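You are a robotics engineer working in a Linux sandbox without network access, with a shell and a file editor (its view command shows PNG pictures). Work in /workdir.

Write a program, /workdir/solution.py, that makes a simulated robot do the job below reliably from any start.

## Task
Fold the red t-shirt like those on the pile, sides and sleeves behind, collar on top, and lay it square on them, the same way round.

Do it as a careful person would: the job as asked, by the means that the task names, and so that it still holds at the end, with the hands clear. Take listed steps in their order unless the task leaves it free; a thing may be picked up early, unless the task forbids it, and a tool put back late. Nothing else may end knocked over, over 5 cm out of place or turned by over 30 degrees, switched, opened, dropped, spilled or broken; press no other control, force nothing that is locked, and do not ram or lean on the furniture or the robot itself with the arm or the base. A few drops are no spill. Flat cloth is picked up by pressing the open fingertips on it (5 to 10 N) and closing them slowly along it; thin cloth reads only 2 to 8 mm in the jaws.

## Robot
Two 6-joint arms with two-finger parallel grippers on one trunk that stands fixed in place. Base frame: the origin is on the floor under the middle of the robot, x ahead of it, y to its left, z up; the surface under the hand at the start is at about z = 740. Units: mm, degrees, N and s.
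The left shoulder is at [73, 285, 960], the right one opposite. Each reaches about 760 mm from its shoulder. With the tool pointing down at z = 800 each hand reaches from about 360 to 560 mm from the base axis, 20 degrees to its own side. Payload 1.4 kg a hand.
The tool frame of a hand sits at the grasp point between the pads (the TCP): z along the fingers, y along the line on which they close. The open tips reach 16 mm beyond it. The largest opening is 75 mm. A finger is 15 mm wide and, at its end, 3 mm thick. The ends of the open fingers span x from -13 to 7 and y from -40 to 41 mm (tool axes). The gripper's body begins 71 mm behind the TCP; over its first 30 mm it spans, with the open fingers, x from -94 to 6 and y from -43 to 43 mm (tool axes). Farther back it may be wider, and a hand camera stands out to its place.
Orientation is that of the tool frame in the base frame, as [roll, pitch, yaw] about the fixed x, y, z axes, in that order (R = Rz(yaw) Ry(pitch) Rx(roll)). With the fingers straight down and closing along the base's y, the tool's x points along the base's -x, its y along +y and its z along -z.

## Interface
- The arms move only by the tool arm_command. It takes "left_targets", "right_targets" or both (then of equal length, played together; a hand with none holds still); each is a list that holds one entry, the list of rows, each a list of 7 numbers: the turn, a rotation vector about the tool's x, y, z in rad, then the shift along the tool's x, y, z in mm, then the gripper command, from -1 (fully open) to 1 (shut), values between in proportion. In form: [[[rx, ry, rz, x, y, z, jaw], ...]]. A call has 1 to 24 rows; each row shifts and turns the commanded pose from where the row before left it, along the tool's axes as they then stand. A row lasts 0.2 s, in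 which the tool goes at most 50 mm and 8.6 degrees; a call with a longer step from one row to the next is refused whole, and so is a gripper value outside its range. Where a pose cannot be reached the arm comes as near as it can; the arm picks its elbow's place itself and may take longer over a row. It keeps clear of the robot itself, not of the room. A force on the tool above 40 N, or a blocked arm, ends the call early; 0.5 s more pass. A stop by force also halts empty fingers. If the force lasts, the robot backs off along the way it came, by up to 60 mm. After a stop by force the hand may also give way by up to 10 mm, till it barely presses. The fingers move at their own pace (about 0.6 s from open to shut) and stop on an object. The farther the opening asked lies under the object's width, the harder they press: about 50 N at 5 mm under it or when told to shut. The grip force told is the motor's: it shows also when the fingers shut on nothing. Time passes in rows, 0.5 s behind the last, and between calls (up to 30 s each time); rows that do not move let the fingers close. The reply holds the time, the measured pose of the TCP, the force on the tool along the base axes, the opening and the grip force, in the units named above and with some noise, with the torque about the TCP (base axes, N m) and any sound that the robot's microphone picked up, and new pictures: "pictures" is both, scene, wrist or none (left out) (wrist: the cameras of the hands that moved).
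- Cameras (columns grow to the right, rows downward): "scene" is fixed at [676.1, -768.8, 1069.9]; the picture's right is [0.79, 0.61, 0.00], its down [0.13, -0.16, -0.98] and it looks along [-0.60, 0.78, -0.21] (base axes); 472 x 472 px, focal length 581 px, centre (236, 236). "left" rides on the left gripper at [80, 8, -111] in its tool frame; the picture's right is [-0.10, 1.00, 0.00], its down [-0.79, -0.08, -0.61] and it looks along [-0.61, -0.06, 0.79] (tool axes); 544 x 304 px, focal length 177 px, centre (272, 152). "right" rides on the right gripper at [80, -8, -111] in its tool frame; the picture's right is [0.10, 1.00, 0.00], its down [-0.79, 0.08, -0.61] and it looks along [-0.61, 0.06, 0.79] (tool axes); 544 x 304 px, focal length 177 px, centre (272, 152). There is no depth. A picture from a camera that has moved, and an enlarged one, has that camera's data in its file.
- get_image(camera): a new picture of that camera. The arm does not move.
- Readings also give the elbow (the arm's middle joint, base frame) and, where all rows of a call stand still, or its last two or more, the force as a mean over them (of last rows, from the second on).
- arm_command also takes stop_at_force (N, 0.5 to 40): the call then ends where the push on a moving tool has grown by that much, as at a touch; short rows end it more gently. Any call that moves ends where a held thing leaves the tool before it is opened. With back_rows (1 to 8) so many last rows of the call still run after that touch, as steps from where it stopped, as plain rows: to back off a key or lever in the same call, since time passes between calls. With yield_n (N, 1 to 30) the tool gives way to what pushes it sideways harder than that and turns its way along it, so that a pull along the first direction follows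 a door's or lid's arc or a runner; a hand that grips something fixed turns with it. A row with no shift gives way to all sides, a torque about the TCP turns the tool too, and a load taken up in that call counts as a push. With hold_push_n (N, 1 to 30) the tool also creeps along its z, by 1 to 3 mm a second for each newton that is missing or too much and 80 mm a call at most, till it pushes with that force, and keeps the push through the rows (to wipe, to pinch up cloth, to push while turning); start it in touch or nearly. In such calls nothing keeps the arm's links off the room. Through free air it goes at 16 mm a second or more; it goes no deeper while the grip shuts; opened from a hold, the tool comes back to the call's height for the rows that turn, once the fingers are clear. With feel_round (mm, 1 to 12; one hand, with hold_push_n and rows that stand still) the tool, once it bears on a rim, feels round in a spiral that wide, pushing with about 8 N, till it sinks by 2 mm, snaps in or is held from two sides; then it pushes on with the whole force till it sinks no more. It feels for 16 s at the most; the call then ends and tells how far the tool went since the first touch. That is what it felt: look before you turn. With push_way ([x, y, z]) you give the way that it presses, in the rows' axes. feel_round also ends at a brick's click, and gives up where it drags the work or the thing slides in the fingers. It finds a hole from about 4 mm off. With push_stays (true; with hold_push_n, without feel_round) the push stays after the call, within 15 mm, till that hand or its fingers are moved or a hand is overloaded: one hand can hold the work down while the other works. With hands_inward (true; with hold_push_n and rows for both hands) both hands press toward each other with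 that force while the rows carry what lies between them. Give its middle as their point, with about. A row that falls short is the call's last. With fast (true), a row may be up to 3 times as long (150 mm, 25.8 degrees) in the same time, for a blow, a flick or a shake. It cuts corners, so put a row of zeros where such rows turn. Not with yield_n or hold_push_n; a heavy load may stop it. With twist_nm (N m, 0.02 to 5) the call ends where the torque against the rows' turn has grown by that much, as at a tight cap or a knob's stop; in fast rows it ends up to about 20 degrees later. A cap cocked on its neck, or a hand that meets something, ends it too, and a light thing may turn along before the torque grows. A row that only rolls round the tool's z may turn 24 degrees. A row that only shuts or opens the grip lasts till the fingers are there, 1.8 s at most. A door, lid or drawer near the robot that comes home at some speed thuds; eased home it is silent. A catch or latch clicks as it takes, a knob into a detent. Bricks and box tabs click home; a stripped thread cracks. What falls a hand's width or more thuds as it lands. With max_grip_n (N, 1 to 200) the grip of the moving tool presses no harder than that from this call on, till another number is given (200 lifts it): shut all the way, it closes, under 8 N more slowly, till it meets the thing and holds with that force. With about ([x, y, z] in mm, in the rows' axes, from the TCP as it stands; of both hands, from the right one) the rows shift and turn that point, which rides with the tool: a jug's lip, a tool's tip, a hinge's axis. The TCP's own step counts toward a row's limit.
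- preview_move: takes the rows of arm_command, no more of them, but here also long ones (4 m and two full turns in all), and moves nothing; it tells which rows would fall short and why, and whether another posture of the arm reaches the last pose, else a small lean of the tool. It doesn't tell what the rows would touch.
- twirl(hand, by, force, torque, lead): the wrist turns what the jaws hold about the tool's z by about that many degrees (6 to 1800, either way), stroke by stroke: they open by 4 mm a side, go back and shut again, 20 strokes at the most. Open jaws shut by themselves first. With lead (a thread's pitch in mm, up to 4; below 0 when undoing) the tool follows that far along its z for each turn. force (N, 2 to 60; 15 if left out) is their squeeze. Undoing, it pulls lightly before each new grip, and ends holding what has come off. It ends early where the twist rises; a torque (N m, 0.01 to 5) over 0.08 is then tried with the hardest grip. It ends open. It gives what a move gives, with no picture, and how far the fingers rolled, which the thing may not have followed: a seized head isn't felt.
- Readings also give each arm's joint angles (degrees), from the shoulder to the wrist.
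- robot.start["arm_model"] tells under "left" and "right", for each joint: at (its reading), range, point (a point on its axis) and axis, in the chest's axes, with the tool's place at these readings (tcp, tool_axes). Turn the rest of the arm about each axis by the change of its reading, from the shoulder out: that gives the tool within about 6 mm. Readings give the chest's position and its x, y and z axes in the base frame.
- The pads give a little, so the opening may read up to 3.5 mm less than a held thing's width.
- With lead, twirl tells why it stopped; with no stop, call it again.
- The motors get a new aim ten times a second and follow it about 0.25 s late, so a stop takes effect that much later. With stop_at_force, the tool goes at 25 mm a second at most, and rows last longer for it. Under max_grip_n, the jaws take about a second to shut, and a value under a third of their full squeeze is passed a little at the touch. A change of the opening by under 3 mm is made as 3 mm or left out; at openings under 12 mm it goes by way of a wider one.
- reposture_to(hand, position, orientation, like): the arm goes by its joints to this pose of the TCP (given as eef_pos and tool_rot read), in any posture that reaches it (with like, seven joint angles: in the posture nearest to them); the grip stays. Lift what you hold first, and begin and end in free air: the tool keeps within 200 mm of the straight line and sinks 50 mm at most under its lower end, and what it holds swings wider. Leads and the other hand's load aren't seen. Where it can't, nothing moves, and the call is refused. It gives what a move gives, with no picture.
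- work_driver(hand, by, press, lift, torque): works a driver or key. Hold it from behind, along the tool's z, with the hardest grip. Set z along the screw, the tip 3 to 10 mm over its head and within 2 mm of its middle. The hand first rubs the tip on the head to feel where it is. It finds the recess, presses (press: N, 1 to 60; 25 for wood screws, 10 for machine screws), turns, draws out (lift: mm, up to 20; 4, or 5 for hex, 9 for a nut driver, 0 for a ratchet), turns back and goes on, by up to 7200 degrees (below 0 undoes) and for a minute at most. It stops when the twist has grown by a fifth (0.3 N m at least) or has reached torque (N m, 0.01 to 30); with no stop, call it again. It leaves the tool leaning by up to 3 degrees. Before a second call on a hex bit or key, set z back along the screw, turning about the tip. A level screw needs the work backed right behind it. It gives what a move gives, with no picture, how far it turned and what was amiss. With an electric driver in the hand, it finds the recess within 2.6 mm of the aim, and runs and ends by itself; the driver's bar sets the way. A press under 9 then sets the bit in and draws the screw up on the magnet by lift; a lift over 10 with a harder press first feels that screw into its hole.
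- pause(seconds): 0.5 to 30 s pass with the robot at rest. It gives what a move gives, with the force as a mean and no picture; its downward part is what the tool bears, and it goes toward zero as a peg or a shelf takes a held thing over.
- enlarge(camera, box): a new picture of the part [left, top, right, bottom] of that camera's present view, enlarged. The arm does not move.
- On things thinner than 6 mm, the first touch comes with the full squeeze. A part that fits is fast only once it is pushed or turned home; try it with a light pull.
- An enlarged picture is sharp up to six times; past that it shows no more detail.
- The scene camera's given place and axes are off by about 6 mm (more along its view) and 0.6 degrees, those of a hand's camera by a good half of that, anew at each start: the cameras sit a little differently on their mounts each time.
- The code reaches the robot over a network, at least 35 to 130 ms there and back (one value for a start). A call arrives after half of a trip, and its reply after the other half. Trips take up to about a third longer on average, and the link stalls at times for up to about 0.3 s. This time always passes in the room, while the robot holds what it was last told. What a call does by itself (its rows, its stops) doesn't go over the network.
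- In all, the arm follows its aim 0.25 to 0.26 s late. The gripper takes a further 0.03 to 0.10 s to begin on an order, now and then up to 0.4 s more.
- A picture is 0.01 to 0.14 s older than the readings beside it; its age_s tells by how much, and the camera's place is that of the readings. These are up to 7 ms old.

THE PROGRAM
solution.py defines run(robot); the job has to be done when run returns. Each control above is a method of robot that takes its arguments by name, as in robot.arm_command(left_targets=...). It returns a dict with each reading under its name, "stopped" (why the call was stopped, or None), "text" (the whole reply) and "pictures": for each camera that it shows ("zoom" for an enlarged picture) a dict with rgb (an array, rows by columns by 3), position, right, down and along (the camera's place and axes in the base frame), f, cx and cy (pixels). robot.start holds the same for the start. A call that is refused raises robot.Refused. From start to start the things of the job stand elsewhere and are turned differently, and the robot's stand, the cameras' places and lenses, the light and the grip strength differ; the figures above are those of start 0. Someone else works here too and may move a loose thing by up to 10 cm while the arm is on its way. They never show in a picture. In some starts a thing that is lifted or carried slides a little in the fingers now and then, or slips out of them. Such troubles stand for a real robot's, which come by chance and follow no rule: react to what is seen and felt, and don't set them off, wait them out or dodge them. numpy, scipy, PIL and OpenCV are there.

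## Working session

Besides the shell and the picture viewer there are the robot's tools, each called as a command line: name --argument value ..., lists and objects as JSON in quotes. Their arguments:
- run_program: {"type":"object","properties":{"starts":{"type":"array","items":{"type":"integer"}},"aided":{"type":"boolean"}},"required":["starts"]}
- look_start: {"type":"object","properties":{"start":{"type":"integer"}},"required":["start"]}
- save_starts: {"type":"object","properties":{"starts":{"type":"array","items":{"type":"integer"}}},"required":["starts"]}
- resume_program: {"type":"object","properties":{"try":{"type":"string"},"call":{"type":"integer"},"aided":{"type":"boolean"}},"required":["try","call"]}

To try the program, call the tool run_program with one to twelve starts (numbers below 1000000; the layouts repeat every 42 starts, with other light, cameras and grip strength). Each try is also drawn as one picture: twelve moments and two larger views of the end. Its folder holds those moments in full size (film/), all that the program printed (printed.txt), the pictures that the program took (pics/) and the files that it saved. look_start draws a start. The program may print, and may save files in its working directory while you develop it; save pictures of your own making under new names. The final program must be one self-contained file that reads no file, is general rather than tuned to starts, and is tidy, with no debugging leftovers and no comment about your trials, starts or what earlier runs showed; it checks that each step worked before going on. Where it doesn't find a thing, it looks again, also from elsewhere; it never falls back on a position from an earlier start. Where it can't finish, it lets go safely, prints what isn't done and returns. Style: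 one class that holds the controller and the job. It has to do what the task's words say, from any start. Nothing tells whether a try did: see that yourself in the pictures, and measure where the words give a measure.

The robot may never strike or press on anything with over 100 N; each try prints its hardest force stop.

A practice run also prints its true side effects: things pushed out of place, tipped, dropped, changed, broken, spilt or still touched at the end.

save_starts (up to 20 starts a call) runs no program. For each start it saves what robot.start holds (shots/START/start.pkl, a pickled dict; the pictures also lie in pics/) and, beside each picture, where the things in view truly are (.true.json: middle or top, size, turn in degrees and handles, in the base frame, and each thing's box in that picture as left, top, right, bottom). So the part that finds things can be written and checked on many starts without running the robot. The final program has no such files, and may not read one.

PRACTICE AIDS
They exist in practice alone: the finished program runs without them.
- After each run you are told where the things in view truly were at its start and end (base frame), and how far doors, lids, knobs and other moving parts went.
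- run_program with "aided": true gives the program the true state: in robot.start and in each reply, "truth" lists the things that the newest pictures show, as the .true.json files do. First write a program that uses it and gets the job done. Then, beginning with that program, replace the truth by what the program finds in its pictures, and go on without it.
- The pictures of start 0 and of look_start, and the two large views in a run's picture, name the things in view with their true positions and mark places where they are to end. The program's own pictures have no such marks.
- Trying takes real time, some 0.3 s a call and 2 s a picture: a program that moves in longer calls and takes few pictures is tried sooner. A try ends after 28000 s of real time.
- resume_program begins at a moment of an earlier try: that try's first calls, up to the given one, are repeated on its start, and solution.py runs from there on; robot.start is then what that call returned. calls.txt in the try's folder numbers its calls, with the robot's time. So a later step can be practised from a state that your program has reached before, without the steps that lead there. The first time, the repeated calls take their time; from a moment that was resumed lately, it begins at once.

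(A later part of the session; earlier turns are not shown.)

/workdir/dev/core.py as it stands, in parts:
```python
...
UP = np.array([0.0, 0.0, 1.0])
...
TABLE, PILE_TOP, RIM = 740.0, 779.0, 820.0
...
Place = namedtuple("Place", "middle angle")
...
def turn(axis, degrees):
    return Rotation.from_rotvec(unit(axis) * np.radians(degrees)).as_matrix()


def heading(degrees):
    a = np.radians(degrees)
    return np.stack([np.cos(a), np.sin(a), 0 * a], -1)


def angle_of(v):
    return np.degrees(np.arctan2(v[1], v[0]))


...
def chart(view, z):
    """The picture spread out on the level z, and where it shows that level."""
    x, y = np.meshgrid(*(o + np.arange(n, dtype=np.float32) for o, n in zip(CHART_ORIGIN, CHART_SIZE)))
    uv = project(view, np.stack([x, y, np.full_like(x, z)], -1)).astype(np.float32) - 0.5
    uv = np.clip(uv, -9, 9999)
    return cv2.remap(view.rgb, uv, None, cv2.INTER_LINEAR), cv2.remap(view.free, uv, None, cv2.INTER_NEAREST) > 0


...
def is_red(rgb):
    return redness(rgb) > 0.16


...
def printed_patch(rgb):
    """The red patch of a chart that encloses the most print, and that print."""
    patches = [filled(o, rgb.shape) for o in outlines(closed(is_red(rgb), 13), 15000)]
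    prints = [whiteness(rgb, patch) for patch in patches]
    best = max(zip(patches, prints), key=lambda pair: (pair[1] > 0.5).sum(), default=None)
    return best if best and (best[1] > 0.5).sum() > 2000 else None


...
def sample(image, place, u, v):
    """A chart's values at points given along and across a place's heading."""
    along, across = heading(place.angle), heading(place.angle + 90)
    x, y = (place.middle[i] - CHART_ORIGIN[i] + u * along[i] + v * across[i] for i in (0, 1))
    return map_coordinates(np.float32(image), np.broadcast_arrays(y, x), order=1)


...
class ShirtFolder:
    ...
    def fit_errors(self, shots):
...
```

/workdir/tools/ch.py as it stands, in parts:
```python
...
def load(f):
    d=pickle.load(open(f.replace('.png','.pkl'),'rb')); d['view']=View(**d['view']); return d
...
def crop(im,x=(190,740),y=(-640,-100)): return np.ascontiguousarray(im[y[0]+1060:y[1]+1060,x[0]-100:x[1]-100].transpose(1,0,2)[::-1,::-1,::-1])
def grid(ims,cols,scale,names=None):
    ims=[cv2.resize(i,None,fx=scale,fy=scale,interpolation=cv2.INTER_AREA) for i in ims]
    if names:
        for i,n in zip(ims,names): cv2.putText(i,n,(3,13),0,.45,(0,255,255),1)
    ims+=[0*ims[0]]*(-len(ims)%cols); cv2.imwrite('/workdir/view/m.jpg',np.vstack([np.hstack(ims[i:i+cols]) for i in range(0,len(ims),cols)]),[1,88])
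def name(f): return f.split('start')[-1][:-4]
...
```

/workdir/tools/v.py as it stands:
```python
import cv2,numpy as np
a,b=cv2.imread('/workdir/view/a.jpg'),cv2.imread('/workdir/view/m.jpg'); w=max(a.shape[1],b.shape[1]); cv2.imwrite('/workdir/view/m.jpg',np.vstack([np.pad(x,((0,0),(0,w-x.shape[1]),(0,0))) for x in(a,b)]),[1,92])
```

```bash
cd /workdir && cat solution.py dev/lab.py; cat tools/f.py tools/ch.py tools/mm.py; cat dev/fake.py; ls runs | tail -15; ls runs/016_start128
```

```text
import sys; sys.path.insert(0,'/workdir/dev')
from lab import *
#      roll hem HW  drag op loose stroke
PLAN={120:(-100,0,86,0,46,0,55),121:(-100,0,86,1,46,14,55),122:(-100,1,86,0,36,0,55),123:(-100,0,82,1,36,14,30),
      124:(-60,0,90,0,46,14,55),125:(-60,1,90,1,46,0,55),127:(-60,0,82,0,46,0,30),128:(-60,0,86,1,36,0,55),
      129:(0,0,86,0,36,14,55),130:(0,1,86,1,46,14,30),131:(-100,1,90,0,46,14,70),132:(-100,0,86,1,46,0,70)}
class Exp(Lab):
    def see(s,tag,N,edge,U,V):
        s.tag=tag; patch=s.survey(N,U,V)
        if s.dry: return N,patch
        M,m=fit_edge(patch,edge,N); s.say('open',s.things['shirt']['lies_open'],'neck',s.local(N,M.middle)[:2],'%.1f misfit %.2f'%(M.angle,m),s.local(M,s.corners()),patch.sum())
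        s.say('edges',*[e.astype(int) for e in side_edges(patch,M,[30,60,100,140,180,240,300,360])]); return M,patch
    def fold_edge(s,N,side):
        e=95. if s.dry else super().fold_edge(N,side); s.say('edge',e,s.local(N,s.pose('right')[0])); return e
    def job(s):
        roll,hem,HW,drag,op,loose,stroke=PLAN[s.no]; s.say(PLAN[s.no])
        mark=s.calibrate(); s.align(mark)
        s.tag='pile'; s.pile=pile=s.find_pile(mark+vec(50,0,0)); P=s.things['pile']; s.say(pile.middle,s.local(pile,P['centre']+s.off),'%.1f'%(pile.angle-P['yaw']-90)); s.rest('left')
        s.tag='basket'; home=s.find_basket(Place(vec(420,-310,RIM),0))
        s.slide_basket(home,ASIDE)
        s.tag='aside'; basket=s.find_basket(ASIDE)
        s.tag='heap'; s.watch_post()
        for i in range(2):
            if s.hang_from_basket(basket): break
            s.let_go({'right':vec(0,0,40)})
        s.hold_up(); s.tag='hang'
        for i in range(3):
            if s.catch_low_tip(): break
        else: return
        s.say('caught',((s.corners()[0]-s.pose('left')[0])@s.pose('left')[1]).round(),'span %.0f'%np.linalg.norm(s.pose('left')[0]-s.pose('right')[0]))
        s.tag='lay'; N=s.place_for_shirt(297,36,275); s.N=N=Place(vec(297,min(N.middle[1],-392),TABLE),36); s.spread(N,{'left':70,'right':roll}); s.note('laid'); s.put_down(N)
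        N,patch=s.see('first',N,top_edge(110,238),(-30,220),(-220,250))
        s.tag='shake'; s.N=M=s.place_for_shirt(262,20,268); s.shake_out(N,M)
        N,patch=s.see('flat',M,np.r_[top_edge(125,125),side_seams()],(-30,420),(-230,230)); s.N=N
        for side in (-1,1):
            if hem: s.tag='hem'; s.fold_hem(N,side,HW-8)
            s.tag='sleeve'; s.fold_sleeve(N,patch,side,HW)
        M,patch=s.see('strip',N,top_edge(66,66),(-30,420),(-130,150)); N=Place(M.middle,N.angle)
        far=np.linalg.norm((spot(N,30,72,0)-foot('left'))[:2])
        if drag or far>668:
            s.tag='drag'; d=(far-595)*unit(level(foot('left')-spot(N,30,72,0),0)); s.draw_near(N,d)
            N,patch=s.see('dragged',Place(N.middle+d,N.angle-np.linalg.norm(d)/4),top_edge(66,66),(-30,220),(-130,150))
        w=np.clip(np.median(side_edges(patch,N,[30,40,50]),1),72,104); N=Place(spot(N,0,(w[1]-w[0])/2,TABLE),N.angle); v=w.mean()-15; s.say('w',w)
        s.tag='lift'; held=s.take_top(N,{'left':v,'right':-v},op); s.lay_on_pile(N,held,op,loose,stroke)
        s.tag='end'; s.rest('right'); s.look('left',area(pile.middle,160,150,790)); s.scene(area(pile.middle,150,150,790)); s.note('end'); T=s.things['shirt']; s.say('box',s.local(pile,np.array(T['corners'])+s.off),T['top_z'],T['lies_open'],s.local(pile,s.things['pile']['centre']+s.off)); s.rest('left')
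        s.tag='back'; s.slide_basket(s.find_basket(ASIDE),home); s.rest('right')
run=quiet(Exp)
"""logging, pictures and truth around the core class"""
import os,pickle,time,contextlib,traceback
from core import *
np.set_printoptions(precision=1,suppress=True,linewidth=220)
class Lab(ShirtFolder):
    def __init__(s,robot):
        super().__init__(robot); s.n=0; s.np=0; s.tag='cal'; s.t0=time.time(); s.trace=open('trace.txt','w'); s.off=np.zeros(3); s.things={}
        s.no=int(os.getcwd().split('start')[-1].split('_')[0]); s.dry=os.getcwd().startswith('/tmp'); s.note_truth()
    def note_truth(s):
        for t in s.state.get('truth',[]):
            k={'red t-shirt':'shirt','shirt basket':'basket'}.get(t['name'],'pile' if t['centre'][2]>760 else 'low'); s.things[k]=t
    def call(s,name,**a):
        r=super().call(name,**a); s.n+=1; s.note_truth(); st=s.state; T=s.things.get('shirt',{})
        print(s.n,name[:3],s.tag,'%.1f %.0f'%(st['time'],time.time()-s.t0),*[x for h in SIDE for x in(h[0].upper(),s.pose(h)[0].round().astype(int).tolist(),st[h+'_contact_force'],st[h+'_opening'],st[h+'_grip_force'])],'|',T.get('own_corners'),T.get('neck'),T.get('lies_open'),r.get('stopped') or '',file=s.trace,flush=True)
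        if r.get('stopped'): print('  stopped',s.tag,r['stopped'][:110])
        return r
    def snap(s,hand,points=None):
        v=super().snap(hand,points); s.np+=1
        if not s.dry:
            n=f'{s.np:02d}_{s.tag}'; cv2.imwrite(n+'.png',v.rgb[...,::-1])
            pickle.dump(dict(view=v._asdict(),things=dict(s.things),off=s.off,hand=hand,pose={h:s.pose(h) for h in SIDE},q=s.joints(hand),error=s.error,jaw=dict(s.jaw)),open(n+'.pkl','wb'))
        return v
    def scene(s,points):
        if s.dry: return
        p=s.robot.start['pictures']['scene']; v=View(p['rgb'],vec(*p['position']),np.array([p[k] for k in('right','down','along')]),p['f'],vec(p['cx'],p['cy']),None)
        uv=project(v,points); box=np.r_[np.clip(uv.min(0)-10,0,440),np.clip(uv.max(0)+10,30,472)]
        z=s.call('enlarge',camera='scene',box=[int(b) for b in box])['pictures']['zoom']; s.np+=1; cv2.imwrite(f'{s.np:02d}_{s.tag}_scene.png',z['rgb'][...,::-1])
    def say(s,*a): print('%.0f'%s.state['time'],s.tag,*a,flush=True)
    def corners(s): T=s.things['shirt']; return np.array(T['own_corners']+[T['neck']])+s.off
    def align(s,mark):
        P=s.things['pile']; s.off=level(mark-(np.array(P['centre'])-52*heading(P['yaw']+90)),0); s.say('off',s.off,'rms %.2f'%s.fit.fun[:-31].std(),len(s.fit.fun[:-31])//10,s.error['left'][:9],s.error['right'][:9])
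    def check_point(s,p,i):
        if 'shirt' in s.things: s.say('corner',i,'error',p-s.corners()[i])
        return p
    def shut_on(s,h,push):
        p0=s.pose(h)[0]; t=s.state['time']; w=super().shut_on(h,push); b=bearing(h,p0)
        s.say('pinch',h[0],p0.round(),'slide',((s.pose(h)[0]-p0)@turn(UP,b)).round(),'lean %.0f r %.0f t %.1f'%(np.degrees(np.arccos(-s.pose(h)[1][2,2])),np.linalg.norm((p0-foot(h))[:2]),s.state['time']-t),s.state[h+'_contact_force'][2],s.state[h+'_opening'],s.state[h+'_grip_force']); return w
    def local(s,P,p): return ((p-P.middle)@turn(UP,P.angle)).round().astype(int).tolist()
    def note(s,what):
        P=s.pile if what in('over','low','set','end') else s.N
        s.say(what,s.local(P,np.array([s.pose(h)[0] for h in SIDE])),s.local(P,s.corners()))
        if what=='over': s.scene(np.r_[area(P.middle,120,130,760),area(P.middle,120,130,1200)])
        if what=='low': s.scene(np.r_[area(P.middle,140,130,760),area(P.middle,140,130,1000)]); s.snap('left')
        if what=='set': s.snap('left'); s.snap('right')
def quiet(cls):
    def run(robot):
        with open('log.txt','w',buffering=1) as o, contextlib.redirect_stdout(o):
            try: cls(robot).job()
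            except Exception: traceback.print_exc(file=o)
    return run
import sys; sys.path.insert(0,'/workdir/dev')
from dry import *
class D(solution.Exp):
    def snap(s,h,points=None): return None
    def survey(s,N,U,V):
        s.jaw={h:0. for h in SIDE}; s.swing({"left": s.solve("left", vec(380, 70, 1000), tool(-70, 25))}); s.look('right',region(N,U,V,TABLE))
        h=[(0,0),(-13,51),(33,132),(92,238),(185,198),(169,162),(410,152)] if s.tag in('first','flat') else [(0,0),(-13,51),(8,86),(410,95)]
        pts=h+[(u,-v) for u,v in h[::-1]]
        return filled(np.int32([spot(N,u,v,0)[:2]-CHART_ORIGIN for u,v in pts]),CHART_SIZE[::-1])
    def fit_errors(s,x): return np.array(s.things['pile']['centre'])-[52,0,0]
    def align(s,m): pass
    def calibrate(s):
        s.jaw={h:0. for h in SIDE}; s.rest(*SIDE); return s.fit_errors(0)
    def find_pile(s,n): s.look('left',area(n,150,150,780)); P=s.things['pile']; return Place(level(P['centre'],PILE_TOP),P['yaw']+90)
    def find_basket(s,n):
        s.look('right',area(n.middle,150,130,790)); B=s.things['basket']; return ASIDE if n is ASIDE else Place(level(B['centre'],RIM),(B['yaw']+90)%180-90)
    def hang_from_basket(s,b):
        s.look("right", area(b.middle - 50 * heading(b.angle), 90, 90, TABLE + 10))
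        p=level(b.middle-72*heading(b.angle)-61*heading(b.angle+90),746); return s.pinch({'right':(p,s.pose("right", s.solve("right", p + 10 * UP, tool(b.angle, 0)))[1])},45,hover=130)
    def sight_low_tip(s,b=None):
        p,R=s.pose('left'); e=p+R@vec(80,0,-127); s.things['shirt']['own_corners'][0]=[410,-170,950]; return e,unit(vec(410,-170,950)-e)
import traceback
for n in map(int,sys.argv[1:]):
    os.makedirs(f'/tmp/fk/start{n}',exist_ok=True); os.chdir(f'/tmp/fk/start{n}'); f=Fake(n); j=f.job=D(f); print('=====',n,j.things['pile']['centre'],j.things['pile']['yaw']+90)
    try: j.job()
    except Exception: print('Error',j.tag,traceback.format_exc()[-150:].replace('\n',' '))
    print('===== t',round(f.st['time']))
"""charts of saved views: ch.py cols scale files"""
import sys,pickle; sys.path[:0]=['/workdir/dev','/workdir/tools']
from core import *
def load(f):
    d=pickle.load(open(f.replace('.png','.pkl'),'rb')); d['view']=View(**d['view']); return d
def px(p): return (int(p[0]-CHART_ORIGIN[0]),int(p[1]-CHART_ORIGIN[1]))
def crop(im,x=(190,740),y=(-640,-100)): return np.ascontiguousarray(im[y[0]+1060:y[1]+1060,x[0]-100:x[1]-100].transpose(1,0,2)[::-1,::-1,::-1])
def grid(ims,cols,scale,names=None):
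    ims=[cv2.resize(i,None,fx=scale,fy=scale,interpolation=cv2.INTER_AREA) for i in ims]
    if names:
        for i,n in zip(ims,names): cv2.putText(i,n,(3,13),0,.45,(0,255,255),1)
    ims+=[0*ims[0]]*(-len(ims)%cols); cv2.imwrite('/workdir/view/m.jpg',np.vstack([np.hstack(ims[i:i+cols]) for i in range(0,len(ims),cols)]),[1,88])
def name(f): return f.split('start')[-1][:-4]
if __name__=='__main__':
    ims=[]
    for f in sys.argv[3:]:
        d=load(f); end='_end' in f or '_pile' in f; rgb=chart(d['view'],800 if end else TABLE+4)[0]; T=d['things'].get('shirt')
        if T:
            for c in T['own_corners']+[T['neck']]: cv2.circle(rgb,px(np.array(c)+d['off']),3,(0,255,0),1)
        ims.append(crop(rgb,(190,550),(-220,160)) if end else crop(rgb))
    grid(ims,int(sys.argv[1]),float(sys.argv[2]),[name(f) for f in sys.argv[3:]])
"""equal-height montage: mm.py cols height files"""
import sys,cv2,numpy as np
cols=int(sys.argv[1]); H=int(sys.argv[2]); ims=[]
for f in sys.argv[3:]:
    im=cv2.imread(f)
    if im is None: continue
    k=min(H/im.shape[0],1560/cols/im.shape[1]); im=cv2.resize(im,None,fx=k,fy=k,interpolation=cv2.INTER_AREA)
    cv2.putText(im,f.split('start')[-1][:-4],(3,13),0,0.45,(0,255,255),1); ims.append(im)
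rows=[]
for i in range(0,len(ims),cols):
    r=ims[i:i+cols]; h=max(x.shape[0] for x in r); rows.append(np.hstack([np.pad(x,((0,h-x.shape[0]),(0,2),(0,0))) for x in r]))
w=max(r.shape[1] for r in rows); cv2.imwrite('/workdir/view/m.jpg',np.vstack([np.pad(r,((0,2),(0,w-r.shape[1]),(0,0))) for r in rows]),[1,88])
"""kinematic stand-in, to check that a program's moves are reachable and rows legal"""
import sys,os; sys.path.insert(0,'/workdir/dev')
from base import *
import json
class Fake:
    class Refused(Exception): pass
    def __init__(s,n):
        s.start=pickle.load(open(f'/workdir/shots/{n%42}/start.pkl','rb')); T={}
        for c in ['left','right']:
            for t in json.load(open(f'/workdir/shots/{n%42}/pics/000_{c}.true.json'))['things']: T[(t['name'],tuple(t['centre']))]=t
        s.start['truth']=list(T.values()); s.st=dict(s.start); s.hook=None; s.verbose=True
    def arm_command(s,left_targets=None,right_targets=None,**kw):
        k=3 if kw.get('fast') else 1; n=0
        for h,t in (('left',left_targets),('right',right_targets)):
            if t is None: continue
            assert len(t[0])<=24; n=len(t[0])
            p=np.array(s.st[h+'_eef_pos'],float); R=Rot.from_euler('xyz',s.st[h+'_tool_rot'],degrees=True).as_matrix(); worst=99
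            for r in t[0]:
                r=np.array(r); assert np.linalg.norm(r[3:6])<=50*k and np.degrees(np.linalg.norm(r[:3]))<=8.6*k and abs(r[6])<=1,r
                p=p+R@r[3:6]; R=R@Rot.from_rotvec(r[:3]).as_matrix(); worst=min(worst,margin(h,p,R))
            if worst<1: print('FAKE margin',h,worst,p,ik(h,p,R))
            s.st[h+'_eef_pos']=p.round(1).tolist(); s.st[h+'_tool_rot']=Rot.from_matrix(R).as_euler('xyz',degrees=True).round(2).tolist()
            s.st[h+'_opening']=max(4,(1-r[6])*37.5); q=ik(h,p,R)
            if q is not None: s.st[h+'_joint angles']=np.insert(q,2,0).tolist()
        s.st['time']+=0.2*n+0.6
        if s.hook: s.hook(s)
        return dict(s.st,stopped=None)
    def get_image(s,camera): return dict(s.st,stopped=None)
    def enlarge(s,camera,box): return dict(s.st,stopped=None,pictures={'zoom':s.start['pictures'][camera]})
    def pause(s,seconds): s.st['time']+=seconds; return dict(s.st,stopped=None)
015_start117
015_start118
015_start119
016_start120
016_start121
016_start122
016_start123
016_start124
016_start125
016_start127
016_start128
016_start129
016_start130
016_start131
016_start132
01_cal.pkl
01_cal.png
02_cal.pkl
02_cal.png
03_cal.pkl
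03_cal.png
04_cal.pkl
04_cal.png
05_cal.pkl
05_cal.png
06_cal.pkl
06_cal.png
07_cal.pkl
07_cal.png
08_cal.pkl
08_cal.png
09_cal.pkl
09_cal.png
10_cal.pkl
10_cal.png
11_cal.pkl
11_cal.png
12_cal.pkl
12_cal.png
13_pile.pkl
13_pile.png
14_basket.pkl
14_basket.png
15_basket.pkl
15_basket.png
16_aside.pkl
16_aside.png
17_aside.pkl
17_aside.png
18_heap.pkl
18_heap.png
19_hang.pkl
19_hang.png
20_hang.pkl
20_hang.png
21_hang.pkl
21_hang.png
22_hang.pkl
22_hang.png
23_first.pkl
23_first.png
24_flat.pkl
24_flat.png
25_sleeve.pkl
25_sleeve.png
26_sleeve.pkl
26_sleeve.png
27_sleeve.pkl
27_sleeve.png
28_sleeve.pkl
28_sleeve.png
29_strip.pkl
29_strip.png
30_dragged.pkl
30_dragged.png
31_lift_scene.png
32_lift_scene.png
33_lift.pkl
33_lift.png
34_lift.pkl
34_lift.png
35_lift.pkl
35_lift.png
36_end.pkl
36_end.png
37_end_scene.png
38_back.pkl
38_back.png
39_back.pkl
39_back.png
calls.txt
film
film.png
log.txt
pics
printed.txt
solution.py
trace.txt
```

```bash
cd /workdir && cat runs/016_start122/log.txt | tail -5; cat > tools/c122.py <<'EOF'
import sys,glob; sys.path[:0]=['/workdir/dev','/workdir/tools']
from ch import *
import core
class F(ShirtFolder):
    def __init__(s): pass
for run in sys.argv[1:]:
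    shots=[]
    for f in sorted(glob.glob(f'runs/{run}/*_cal.pkl')):
        d=load(f); found=printed_patch(chart(d['view'],PILE_TOP)[0])
        if found: shots.append((d['hand'],d['q'],d['view'],found[1]))
        else: print('  no print',f)
    s=F(); s.fit=None; r=s.fit_errors(shots); print(run,len(shots),r,None if s.fit is None else (len(s.fit.fun[:-31])//10,np.std(s.fit.fun[:-31]).round(2),np.sqrt((s.fit.fun[:-31].reshape(-1,10)**2).mean(1)).round(1)))
EOF
python3 -W ignore tools/c122.py $(ls runs | grep -E "^01[56]")
```

```text
                        ~~~~~~~^^^^^^
  File "/workdir/dev/lab.py", line 31, in align
    P=s.things['pile']; s.off=level(mark-(np.array(P['centre'])-52*heading(P['yaw']+90)),0); s.say('off',s.off,'rms %.2f'%s.fit.fun[:-31].std(),len(s.fit.fun[:-31])//10,s.error['left'][:9],s.error['right'][:9])
                                    ~~~~^^~~~~~~~~~~~~~~~~~~~~~~~~~~~~~~~~~~~~~~~~~~~~~~
TypeError: unsupported operand type(s) for -: 'NoneType' and 'float'
015_start108 12 [306.3966311  -26.26165419 776.60990925] (12, np.float64(0.31), array([0.2, 0.1, 0.1, 0.4, 0.3, 0.2, 0.4, 0.3, 0.2, 0.4, 0.2, 0.4]))
015_start109 12 [308.16110929 -11.98093953 776.81668843] (12, np.float64(0.41), array([0.3, 0.4, 0.3, 0.9, 0.3, 0.3, 0.4, 0.3, 0.3, 0.3, 0.2, 0.5]))
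015_start110 12 [310.74025718 -15.58982853 776.80710862] (12, np.float64(0.34), array([0.3, 0.1, 0.2, 0.6, 0.4, 0.2, 0.4, 0.3, 0.2, 0.4, 0.2, 0.4]))
015_start111 12 [3.08207373e+02 4.22066351e-01 7.76431313e+02] (12, np.float64(0.35), array([0.3, 0.4, 0.4, 0.3, 0.4, 0.3, 0.4, 0.3, 0.3, 0.4, 0.2, 0.5]))
015_start112 12 [298.26583507 -18.40141947 776.92536166] (12, np.float64(0.32), array([0.3, 0.3, 0.3, 0.4, 0.4, 0.1, 0.5, 0.3, 0.3, 0.3, 0.2, 0.4]))
015_start113 12 [322.0424058  -20.16199437 777.11542648] (12, np.float64(0.37), array([0.2, 0.4, 0.2, 0.4, 0.3, 0.4, 0.5, 0.4, 0.3, 0.4, 0.2, 0.4]))
  no print runs/015_start114/01_cal.pkl
015_start114 11 [311.37176142 -37.98768869 777.43724894] (11, np.float64(0.36), array([0.1, 0.1, 0.6, 0.3, 0.3, 0.5, 0.3, 0.3, 0.4, 0.2, 0.5]))
  no print runs/015_start115/12_cal.pkl
015_start115 11 [305.15150966 -11.04567465 776.14857348] (11, np.float64(0.42), array([0.3, 0.3, 0.3, 1. , 0.4, 0.4, 0.4, 0.3, 0.2, 0.3, 0.2]))
015_start116 12 [2.96511591e+02 1.02372092e-01 7.77197377e+02] (12, np.float64(0.34), array([0.3, 0.4, 0.4, 0.4, 0.4, 0.3, 0.4, 0.2, 0.1, 0.3, 0.3, 0.4]))
015_start117 12 [298.88708259 -25.85558213 777.05433903] (12, np.float64(0.36), array([0.3, 0.2, 0.3, 0.3, 0.4, 0.2, 0.5, 0.4, 0.4, 0.4, 0.2, 0.6]))
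015_start118 12 [308.43770528   1.19193387 777.14087385] (12, np.float64(0.39), array([0.3, 0.2, 0.3, 0.4, 0.5, 0.3, 0.5, 0.4, 0.4, 0.4, 0.4, 0.5]))
  no print runs/015_start119/04_cal.pkl
  no print runs/015_start119/05_cal.pkl
015_start119 10 [311.82393531 -49.74771554 776.95126653] (10, np.float64(0.32), array([0.3, 0.2, 0.2, 0.5, 0.4, 0.3, 0.2, 0.3, 0.2, 0.5]))
016_start120 12 [311.47950058  -4.09129805 776.70525107] (12, np.float64(0.29), array([0.2, 0.2, 0.2, 0.4, 0.2, 0.3, 0.4, 0.3, 0.3, 0.3, 0.2, 0.3]))
016_start121 12 [306.13671976 -14.03518807 776.85076422] (12, np.float64(0.36), array([0.3, 0.3, 0.3, 0.4, 0.3, 0.2, 0.4, 0.4, 0.4, 0.4, 0.3, 0.5]))
  no print runs/016_start122/01_cal.pkl
  no print runs/016_start122/04_cal.pkl
  no print runs/016_start122/05_cal.pkl
016_start122 9 None None
016_start123 12 [295.33951913 -17.54524151 777.01965255] (12, np.float64(0.4), array([0.3, 0.3, 0.3, 0.8, 0.3, 0.3, 0.5, 0.4, 0.2, 0.3, 0.2, 0.5]))
016_start124 12 [3.02064949e+02 3.45262535e-01 7.76138367e+02] (12, np.float64(0.4), array([0.3, 0.5, 0.4, 0.6, 0.4, 0.3, 0.5, 0.4, 0.3, 0.4, 0.2, 0.4]))
016_start125 12 [300.58402109  10.74683904 777.00291941] (12, np.float64(0.29), array([0.2, 0.2, 0.2, 0.3, 0.3, 0.3, 0.5, 0.3, 0.1, 0.2, 0.2, 0.4]))
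016_start127 12 [310.95759095 -16.00026338 776.97780862] (12, np.float64(0.43), array([0.3, 0.4, 0.3, 0.8, 0.3, 0.4, 0.5, 0.4, 0.4, 0.5, 0.2, 0.4]))
016_start128 12 [316.96067118   3.03507035 776.76104019] (12, np.float64(0.41), array([0.4, 0.4, 0.4, 0.7, 0.4, 0.3, 0.5, 0.3, 0.4, 0.5, 0.2, 0.4]))
016_start129 12 [308.64799738 -28.15044551 777.12145251] (12, np.float64(0.44), array([0.3, 0.2, 0.2, 0.8, 0.3, 0.3, 0.6, 0.5, 0.4, 0.4, 0.4, 0.6]))
  no print runs/016_start130/12_cal.pkl
016_start130 11 [3.06302457e+02 4.27625728e-01 7.77246333e+02] (11, np.float64(0.28), array([0.3, 0.1, 0.2, 0.4, 0.4, 0.3, 0.4, 0.3, 0.1, 0.3, 0.1]))
016_start131 12 [307.98693067 -39.68348159 776.69875731] (12, np.float64(0.34), array([0.3, 0.2, 0.2, 0.5, 0.3, 0.3, 0.4, 0.3, 0.3, 0.4, 0.2, 0.5]))
016_start132 12 [307.51147976 -27.63161655 776.79979527] (12, np.float64(0.29), array([0.3, 0.2, 0.2, 0.2, 0.3, 0.2, 0.4, 0.3, 0.1, 0.3, 0.2, 0.4]))
```

```bash
cd /workdir && python3 tools/ch.py 4 1.05 runs/016_start1{25,27,28,29,30}/*_end.png runs/016_start128/*_pile.png; cp view/m.jpg view/a.jpg; python3 tools/ch.py 5 0.58 runs/016_start1{25,27,28,29,30}/*_strip.png; python3 tools/v.py
```

```text
(no output)
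```

View /workdir/view/m.jpg

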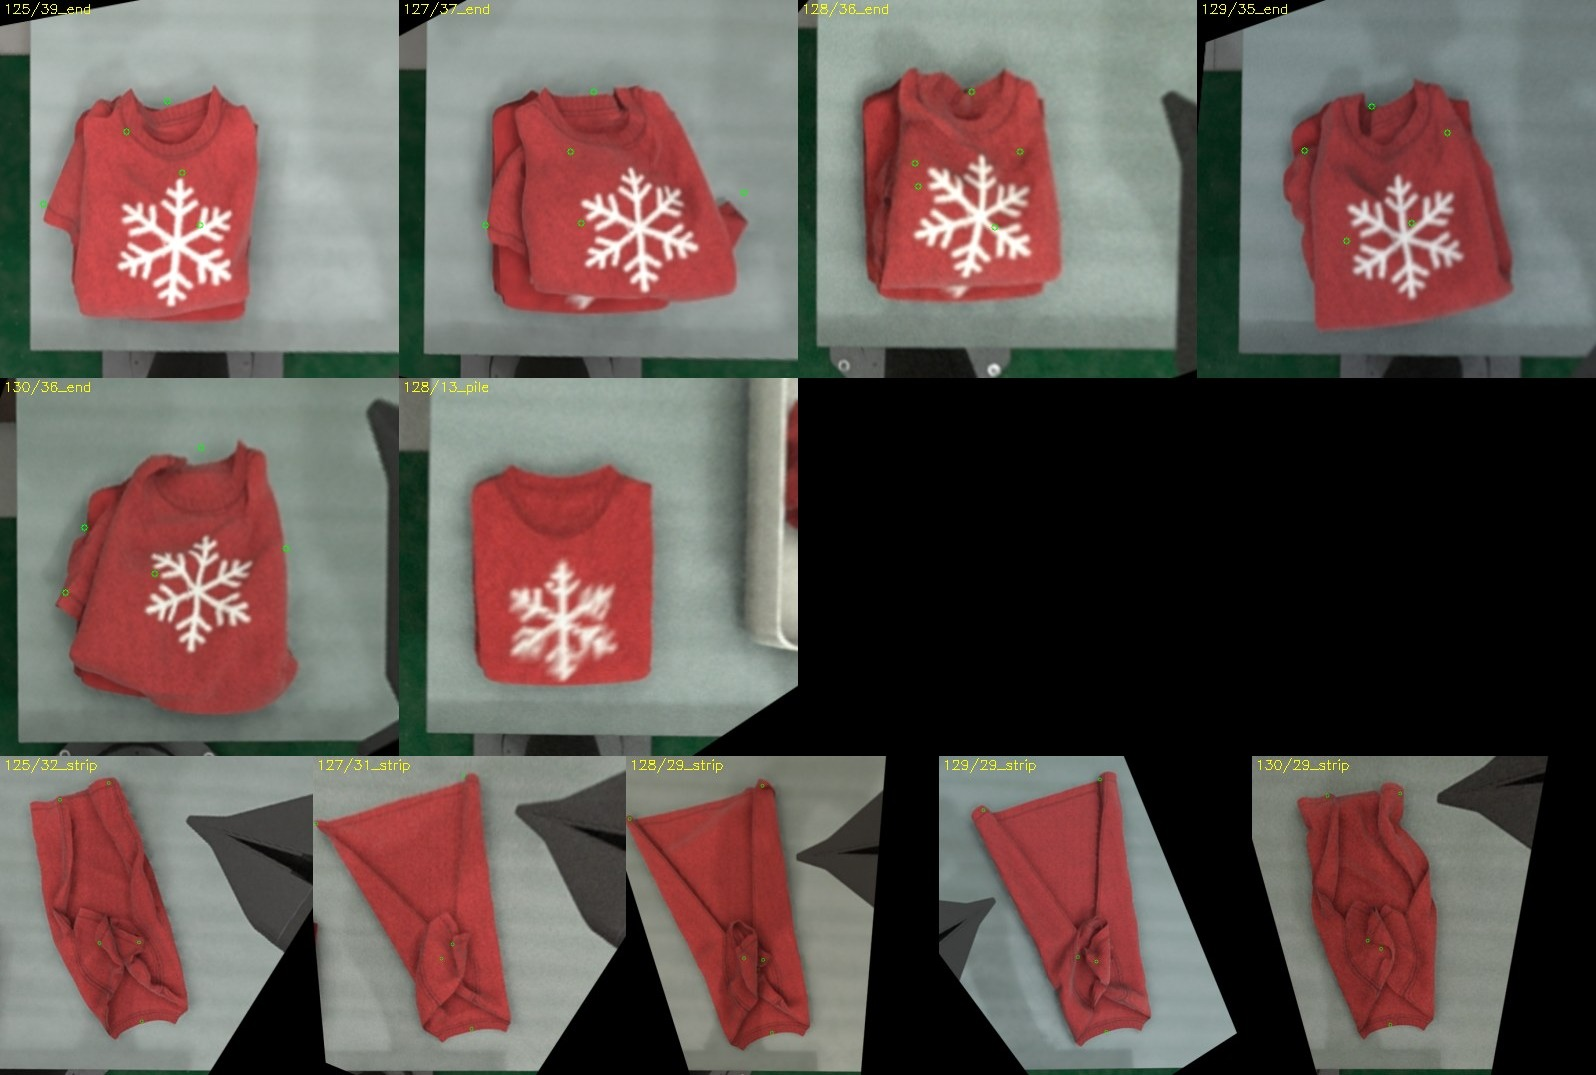

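```bash
cd /workdir && for n in 125 127 128 129 130; do echo "== $n"; grep -E "^0 |strip|drag|lift|end" runs/016_start$n/log.txt | cut -c1-230; done; echo; for n in 117 ; do grep -E "strip|lift|end" runs/015_start$n/log.txt | cut -c1-230; done
```

```text
== 125
0 cal (-60, 1, 90, 1, 46, 0, 55)
228 strip open 0.51 neck [8, 4] 14.8 misfit 0.16 [[409, 42, 22], [415, -47, 25], [136, -27, 13], [152, 39, 20], [3, 3, 2]] 75968
228 strip edges [85 87 88 87 86 82 77 69] [ 74  88  96 106 114 112 104 100]
235 drag pinch r [ 300. -276.  762.] slide [  2.   2. -17.] lean 1 r 241 t 3.5 7.4 2.5 51.2
244 dragged open 0.51 neck [-2, -6] 8.9 misfit 0.21 [[405, 71, 22], [418, -18, 25], [134, -16, 14], [133, 48, 18], [1, 7, 2]] 47217
244 dragged edges [81 82 82 78 74 67  0  0] [ 86  91 102 113 122 127   0   0]
244 dragged w [81. 88.]
254 lift pinch l [ 288. -262.  767.] slide [ -3.   2. -15.] lean 35 r 606 t 6.3 5.8 2.9 34.0
259 lift pinch r [ 305. -400.  761.] slide [  2.   4. -14.] lean 11 r 265 t 4.2 6.9 4.3 48.0
266 lift over [[-5, 70, 414], [-9, -70, 420]] [[63, 34, 44], [42, -9, 42], [29, -36, 321], [-27, 100, 335], [-31, -6, 431]]
268 lift low [[-120, 70, 219], [-124, -63, 221]] [[63, 39, 6], [36, -24, 16], [-92, -34, 113], [-133, 93, 133], [-150, -1, 225]]
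270 lift set [[55, 71, 33], [57, -72, 30]] [[71, 37, 4], [34, -20, 4], [-14, -37, 19], [0, 113, 5], [44, -8, 51]]
279 end end [[-22, -113, 353], [-31, -375, 181]] [[71, 37, 4], [35, -18, 4], [-14, -37, 20], [-1, 112, 0], [102, -1, 4]]
279 end box [[-99, 72, 27], [-78, -81, 23], [103, -69, 15], [102, 63, 18]] 838.0 0.25 [1, 2, -8]
== 127
0 cal (-60, 0, 82, 0, 46, 0, 30)
212 strip open 0.57 neck [-1, 6] 10.1 misfit 0.30 [[398, 204, 17], [435, -61, 10], [131, 32, 15], [152, 9, 38], [3, 2, 2]] 83769
212 strip edges [68 68 69 70 70 73 75 80] [ 86  86  84  99 113 135 158 181]
212 strip w [74. 80.]
225 lift pinch l [ 267. -306.  767.] slide [ 1.  1. -9.] lean 44 r 640 t 8.4 6.7 1.8 60.2
228 lift pinch r [ 305. -426.  760.] slide [  2.   4. -14.] lean 11 r 275 t 3.6 7.8 3.5 59.9
235 lift over [[-7, 63, 422], [-9, -65, 421]] [[59, 18, 17], [42, -90, 42], [25, 11, 310], [-3, 94, 295], [-40, -6, 411]]
238 lift low [[-121, 62, 218], [-118, -57, 219]] [[44, 16, 12], [6, -146, -37], [-85, 8, 103], [-113, 92, 87], [-149, -1, 201]]
240 lift set [[60, 60, 34], [60, -66, 32]] [[46, 16, 7], [6, -148, -37], [-22, 7, 32], [-25, 97, 10], [33, -6, 35]]
248 end end [[-28, -43, 373], [-55, -349, 182]] [[45, 17, 9], [6, -148, -37], [-23, 7, 32], [-25, 98, 9], [102, -5, 16]]
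248 end box [[-83, -133, 19], [99, -67, 10], [85, 73, 21], [-38, 95, 18]] 827.0 0.26 [2, 4, -8]
== 128
0 cal (-60, 0, 86, 1, 36, 0, 55)
203 strip open 0.56 neck [-14, 11] 14.0 misfit 0.14 [[420, 146, 15], [420, -90, 23], [129, -18, 9], [140, 13, 40], [3, -2, 2]] 82797
203 strip edges [ 74  77  80  82  83  90  96 101] [ 78  81  84  92  99 114 127 142]
215 drag pinch r [ 278. -278.  761.] slide [ -0.   2. -16.] lean 1 r 219 t 8.7 7.9 5.7 6.5
222 dragged open 0.56 neck [-5, -2] 7.7 misfit 0.12 [[403, 165, 14], [429, -49, 23], [129, -13, 11], [125, 34, 29], [4, -1, 2]] 58967
222 dragged edges [75 78 79 78 77 75  0  0] [ 78  78  88 100 114 133 152 170]
222 dragged w [77. 77.]
231 lift pinch l [ 257. -279.  765.] slide [  2.   1. -11.] lean 34 r 611 t 5.2 6.2 3.0 54.7
240 lift pinch r [ 273. -400.  761.] slide [  2.   3. -14.] lean 10 r 235 t 8.2 7.7 5.4 7.9
248 lift over [[-7, 62, 427], [-9, -65, 429]] [[30, 36, 58], [47, -73, 36], [38, -28, 308], [33, 46, 350], [-28, -5, 422]]
250 lift low [[-118, 60, 218], [-120, -57, 220]] [[28, 43, 7], [35, -60, 19], [-81, -34, 89], [-79, 36, 134], [-138, -2, 200]]
253 lift set [[68, 62, 33], [69, -64, 32]] [[30, 45, 4], [41, -58, 4], [-30, -30, 31], [10, 42, 34], [55, -4, 31]]
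261 end end [[42, -8, 353], [-66, -375, 184]] [[29, 46, 6], [39, -55, 6], [-33, -30, 30], [7, 43, 35], [97, -9, 16]]
261 end box [[-83, 77, 36], [-75, -86, 21], [107, -68, 15], [110, 53, 32]] 840.0 0.21 [3, 1, -8]
== 129
0 cal (0, 0, 86, 0, 36, 14, 55)
205 strip open 0.55 neck [-6, 14] 15.7 misfit 0.18 [[424, 107, 13], [421, -101, 17], [120, -10, 23], [136, 18, 25], [-1, 6, 2]] 81870
205 strip edges [ 78  82  86  91  97 104 112 123] [ 65  68  72  79  83  95 107 118]
205 strip w [82. 72.]
218 lift pinch l [ 266. -337.  763.] slide [-3.  1. -7.] lean 48 r 670 t 5.4 5.2 1.8 54.1
222 lift pinch r [ 302. -453.  760.] slide [  0.   4. -12.] lean 11 r 286 t 4.5 7.3 3.1 54.3
230 lift over [[-4, 50, 425], [-8, -51, 429]] [[54, 66, 31], [67, -38, 30], [35, -14, 297], [10, 31, 299], [-48, 4, 398]]
233 lift low [[-124, 52, 219], [-121, -52, 222]] [[60, 67, 10], [52, -54, 18], [-85, -10, 80], [-111, 44, 86], [-162, 7, 193]]
235 lift set [[72, 64, 32], [67, -65, 29]] [[64, 73, 4], [60, -64, 3], [-22, -16, 9], [-26, 48, 26], [51, 5, 38]]
244 end end [[-40, -125, 342], [-108, -334, 180]] [[62, 73, 4], [57, -64, 4], [-22, -16, 9], [-29, 48, 26], [93, 3, 15]]
244 end box [[-105, 90, 20], [-97, -98, 23], [104, -62, 13], [49, 102, 2]] 833.0 0.27 [4, 4, -8]
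== 130
0 cal (0, 1, 86, 1, 46, 14, 30)
233 strip open 0.49 neck [8, 20] 8.3 misfit 0.18 [[408, 55, 11], [394, -70, 6], [134, 2, 16], [151, 23, 28], [2, 5, 2]] 74236
233 strip edges [ 76  81  87  95 102  99  88  69] [ 67  75  86  95 104 106 100  97]
240 drag pinch r [ 298. -272.  760.] slide [  6.   2. -17.] lean 2 r 240 t 3.9 9.2 4.2 55.9
249 dragged open 0.5 neck [-3, -7] 2.6 misfit 0.32 [[406, 88, 16], [406, -38, 5], [126, 18, 18], [141, 46, 25], [-2, 10, 2]] 45082
249 dragged edges [70 73 77 80 81 72  0  0] [ 77  85  99 114 126  65   0   0]
249 dragged w [72. 79.]
259 lift pinch l [ 287. -270.  764.] slide [ -6.  -6. -14.] lean 35 r 614 t 5.4 6.3 2.9 47.9
264 lift pinch r [ 290. -393.  759.] slide [  4.   4. -14.] lean 11 r 248 t 4.5 7.8 3.6 56.0
271 lift over [[-7, 48, 425], [-12, -45, 422]] [[37, 73, 42], [48, -72, 35], [59, 11, 323], [0, 97, 303], [-20, 5, 401]]
274 lift low [[-122, 56, 218], [-122, -49, 221]] [[36, 90, 9], [36, -97, 10], [-79, 15, 104], [-101, 104, 91], [-136, 1, 197]]
276 lift set [[58, 61, 32], [63, -60, 31]] [[35, 91, 4], [37, -100, 7], [0, 21, 8], [-28, 103, 13], [42, -2, 23]]
284 end end [[-48, -17, 341], [-13, -359, 185]] [[36, 92, 4], [37, -101, 6], [0, 21, 9], [-28, 103, 12], [124, -10, -9]]
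284 end box [[-95, 82, 27], [-70, -138, -28], [139, -48, 7], [32, 102, 6]] 828.0 0.32 [-3, 2, -8]

202 strip open 0.47 neck [ 289.3 -412.6  740. ] 27.2 misfit 0.13 err [-2.4 -3.4 -2. ] [[402, 111, 4], [366, -18, 8], [118, -11, 17], [107, 48, 18], [4, 2, 2]]
202 strip edges [77. 80. 81. 83. 83. 84. 77. -0.] [ 84.  86.  90.  95. 100. 112. 115.   0.]
202 strip w [80. 83.]
235 lift pinch l [ 272.6 -312.7  760.4] [ 11.6 -24.   -2.7] lean 47 r 649 t 9.0 6.7 7.7 6.8
237 lift squeeze 7.7 6.8
241 lift pinch r [ 307.8 -439.9  760. ] [  4.1   2.2 -15.3] lean 1 r 285 t 4.4 8.0 4.2 60.0
243 lift span 111.64578269720425 {'left': np.float64(-87.23198922030207), 'right': np.float64(-65.33720661066938)}
268 end {'name': 'red t-shirt', 'centre': [363.0, -23.0, 800.0], 'corners': [[276.0, 57.0, 800.0], [283.0, -108.0, 793.0], [462.0, -82.0, 827.0], [464.0, 58.0, 768.0]], 'top_z': 836.0, 'own_corners': [[476.0, 39.0, 767.0], [441.0,
```

```bash
cd /workdir && python3 - <<'EOF'
import sys,glob; sys.path[:0]=['/workdir/dev','/workdir/tools']
from ch import *
ims=[];names=[]
for f in [glob.glob(f'runs/016_start122/0{i}_cal.pkl')[0] for i in (1,4,5)]+['runs/015_start119/04_cal.pkl','runs/016_start130/12_cal.pkl']:
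    d=load(f); rgb=chart(d['view'],PILE_TOP)[0]; c=crop(rgb,(150,550),(-260,200)); ims.append(c); names.append(name(f))
for f in [glob.glob(f'runs/016_start122/0{i}_cal.pkl')[0] for i in (1,4,5)]+['runs/015_start119/04_cal.pkl','runs/016_start130/12_cal.pkl']:
    d=load(f); rgb=chart(d['view'],PILE_TOP)[0]; m=np.dstack([is_red(rgb)*255]*3).astype(np.uint8); ims.append(crop(m,(150,550),(-260,200))); names.append('')
grid(ims,5,0.6,names)
EOF
```

```text
(no output)
```

View /workdir/view/m.jpg

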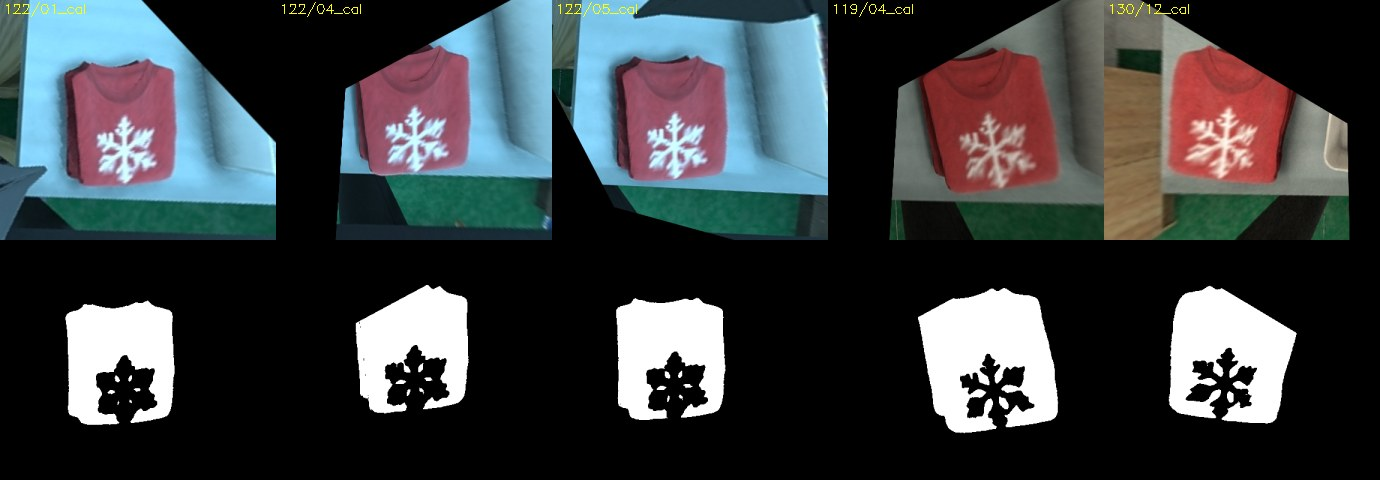

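```bash
cd /workdir && sed -i 's/outlines(closed(is_red(rgb), 13), 15000)/outlines(closed(is_red(rgb), 31), 15000)/' dev/core.py && python3 -W ignore tools/c122.py 016_start122 015_start119 016_start130 015_start114 015_start115 016_start120 | cut -c1-150; cat > tools/sh.py <<'EOF'
"""views in the shirt's frame (collar at the bottom, left on the left): sh.py cols scale files"""
import sys,glob; sys.path[:0]=['/workdir/dev','/workdir/tools']
from ch import *
def frame(f):
    flats=[g for g in sorted(glob.glob(f.rsplit('/',1)[0]+'/*_flat.pkl'))]
    d=load(flats[-1]); T=d['things']['shirt']; c=np.array(T['own_corners'])+d['off']; n=np.array(T['neck'])+d['off']
    a=angle_of((c[0]+c[1])/2-n); return Place(n-3*heading(a),a)
def warp(f,U=(-40,440),V=260,z=748):
    d=load(f); N=frame(f); rgb=chart(d['view'],z)[0]; u=np.arange(U[1],U[0],-1.)[:,None]; v=np.arange(V,-V,-1.)
    im=np.dstack([sample(rgb[...,k],N,u,v) for k in (2,1,0)]); im=np.ascontiguousarray(np.clip(im*1.25,0,255).astype(np.uint8))
    for uu in range(0,U[1],50):
        for vv in (-150,-100,-50,0,50,100,150):
            if abs(vv)<V: cv2.circle(im,(V-vv,U[1]-uu),1,(255,255,0),-1)
    T=d['things'].get('shirt')
    if T:
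        for c in T['own_corners']+[T['neck']]:
            p=(np.array(c)+d['off']-N.middle)@turn(UP,N.angle); cv2.circle(im,(int(V-p[1]),int(U[1]-p[0])),3,(0,255,0),1)
    return im
if __name__=='__main__':
    U=eval(sys.argv[3]); grid([warp(f,U[:2],U[2]) for f in sys.argv[4:]],int(sys.argv[1]),float(sys.argv[2]),[name(f) for f in sys.argv[4:]])
EOF
python3 tools/sh.py 5 0.62 "(-40,440,250)" runs/016_start1{25,27,28,29,30}/*_flat.png; cp view/m.jpg view/a.jpg; python3 tools/sh.py 5 1.15 "(-40,260,135)" runs/016_start1{25,27,28,29,30}/*_strip.png; python3 tools/v.py; for n in 125 127 128 129 130; do grep -E "sleeve|flat open" runs/016_start$n/log.txt | cut -c1-150; done
```

```text
016_start122 12 None None
015_start119 12 [313.03903043 -50.39360314 776.62949149] (12, np.float64(0.32), array([0.2, 0.2, 0.2, 0.2, 0.3, 0.5, 0.4, 0.3, 0.2, 0.3, 0.3, 0.5]))
016_start130 12 [3.06767553e+02 3.76070709e-01 7.77320243e+02] (12, np.float64(0.31), array([0.3, 0.1, 0.2, 0.4, 0.4, 0.3, 0.5, 0.3, 0.1, 0.3, 0.2, 0.
015_start114 12 [311.09091926 -37.24740193 777.05154798] (12, np.float64(0.32), array([0.2, 0.2, 0.2, 0.3, 0.4, 0.3, 0.5, 0.3, 0.3, 0.4, 0.2, 0.5]))
015_start115 12 [305.32031072 -11.10504005 776.07678226] (12, np.float64(0.33), array([0.3, 0.3, 0.3, 0.4, 0.4, 0.3, 0.4, 0.2, 0.2, 0.4, 0.2, 0.5]))
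016_start120 12 [ 3.11191411e+02 -6.07810372e-01  7.76696856e+02] (12, np.float64(0.27), array([0.2, 0.2, 0.2, 0.3, 0.2, 0.2, 0.4, 0.3, 0.3, 0.3, 0.2,
166 flat open 0.91 neck [12, -2] 17.7 misfit 0.62 [[422, 143, 2], [415, -149, 12], [134, -192, 1], [94, 240, 4], [2, 1, 2]] 136433
188 sleeve pinch r [ 456. -481.  760.] slide [  3.  -2. -15.] lean 2 r 435 t 4.3 6.7 4.0 51.1
191 sleeve edge 100.0 [142, -49, 29]
192 sleeve edge 96.0 [134, -26, 18]
217 sleeve pinch r [ 322. -137.  760.] slide [ -4.  -2. -16.] lean 1 r 309 t 8.7 6.4 2.5 50.9
220 sleeve edge 100.0 [136, 30, 26]
221 sleeve edge 92.0 [137, 7, 25]
174 flat open 0.93 neck [8, -1] 17.2 misfit 0.83 [[425, 158, 3], [416, -155, 13], [114, -189, 10], [115, 221, 1], [5, 0, 2]] 138298
187 sleeve pinch r [ 436. -525.  758.] slide [ -1.   1. -16.] lean 0 r 438 t 8.6 7.3 6.7 26.6
190 sleeve edge 87.0 [141, -23, 26]
191 sleeve edge 85.0 [135, -7, 19]
201 sleeve pinch r [ 315. -165.  760.] slide [ -0.  -1. -17.] lean 1 r 289 t 4.5 6.7 3.1 60.6
204 sleeve edge 86.0 [137, 12, 28]
205 sleeve edge 85.0 [137, 5, 26]
166 flat open 0.9 neck [15, -1] 17.1 misfit 1.13 [[414, 150, 7], [409, -146, 2], [111, -211, 1], [108, 209, 1], [2, -1, 3]] 132116
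174 sleeve pinch r [ 447. -507.  759.] slide [  4.  -2. -13.] lean 2 r 439 t 3.8 8.0 3.0 55.0
177 sleeve edge 95.0 [142, -20, 25]
178 sleeve edge 92.0 [132, -3, 18]
192 sleeve pinch r [ 327. -141.  760.] slide [ -3.  -5. -15.] lean 1 r 310 t 8.2 7.2 5.1 55.2
195 sleeve edge 95.0 [139, 27, 27]
196 sleeve edge 87.0 [137, 8, 26]
167 flat open 0.91 neck [14, -6] 18.2 misfit 0.70 [[420, 157, 5], [405, -143, 2], [106, -175, 11], [115, 227, 1], [-3, 7, 2]] 136328
181 sleeve pinch r [ 453. -534.  759.] slide [ -3.  -1. -14.] lean 1 r 457 t 8.7 6.7 6.5 7.3
183 sleeve edge 94.0 [141, -41, 29]
184 sleeve edge 88.0 [137, -21, 18]
194 sleeve pinch r [ 330. -183.  761.] slide [ -1.   1. -15.] lean 1 r 294 t 4.5 7.3 3.6 53.9
197 sleeve edge 99.0 [137, 19, 33]
198 sleeve edge 88.0 [137, -8, 26]
173 flat open 0.93 neck [11, 1] 14.5 misfit 0.92 [[420, 155, 2], [409, -156, 10], [92, -192, 11], [94, 241, 1], [-1, 6, 2]] 139111
199 sleeve pinch r [ 433. -521.  757.] slide [  5.  -3. -13.] lean 2 r 433 t 8.3 7.1 4.2 56.3
201 sleeve edge 94.0 [138, -24, 24]
202 sleeve edge 85.0 [135, -5, 19]
223 sleeve pinch r [ 339. -145.  760.] slide [ -1.  -1. -16.] lean 0 r 319 t 3.6 7.7 2.5 56.0
226 sleeve edge 100.0 [140, 20, 29]
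227 sleeve edge 90.0 [135, -8, 26]
```

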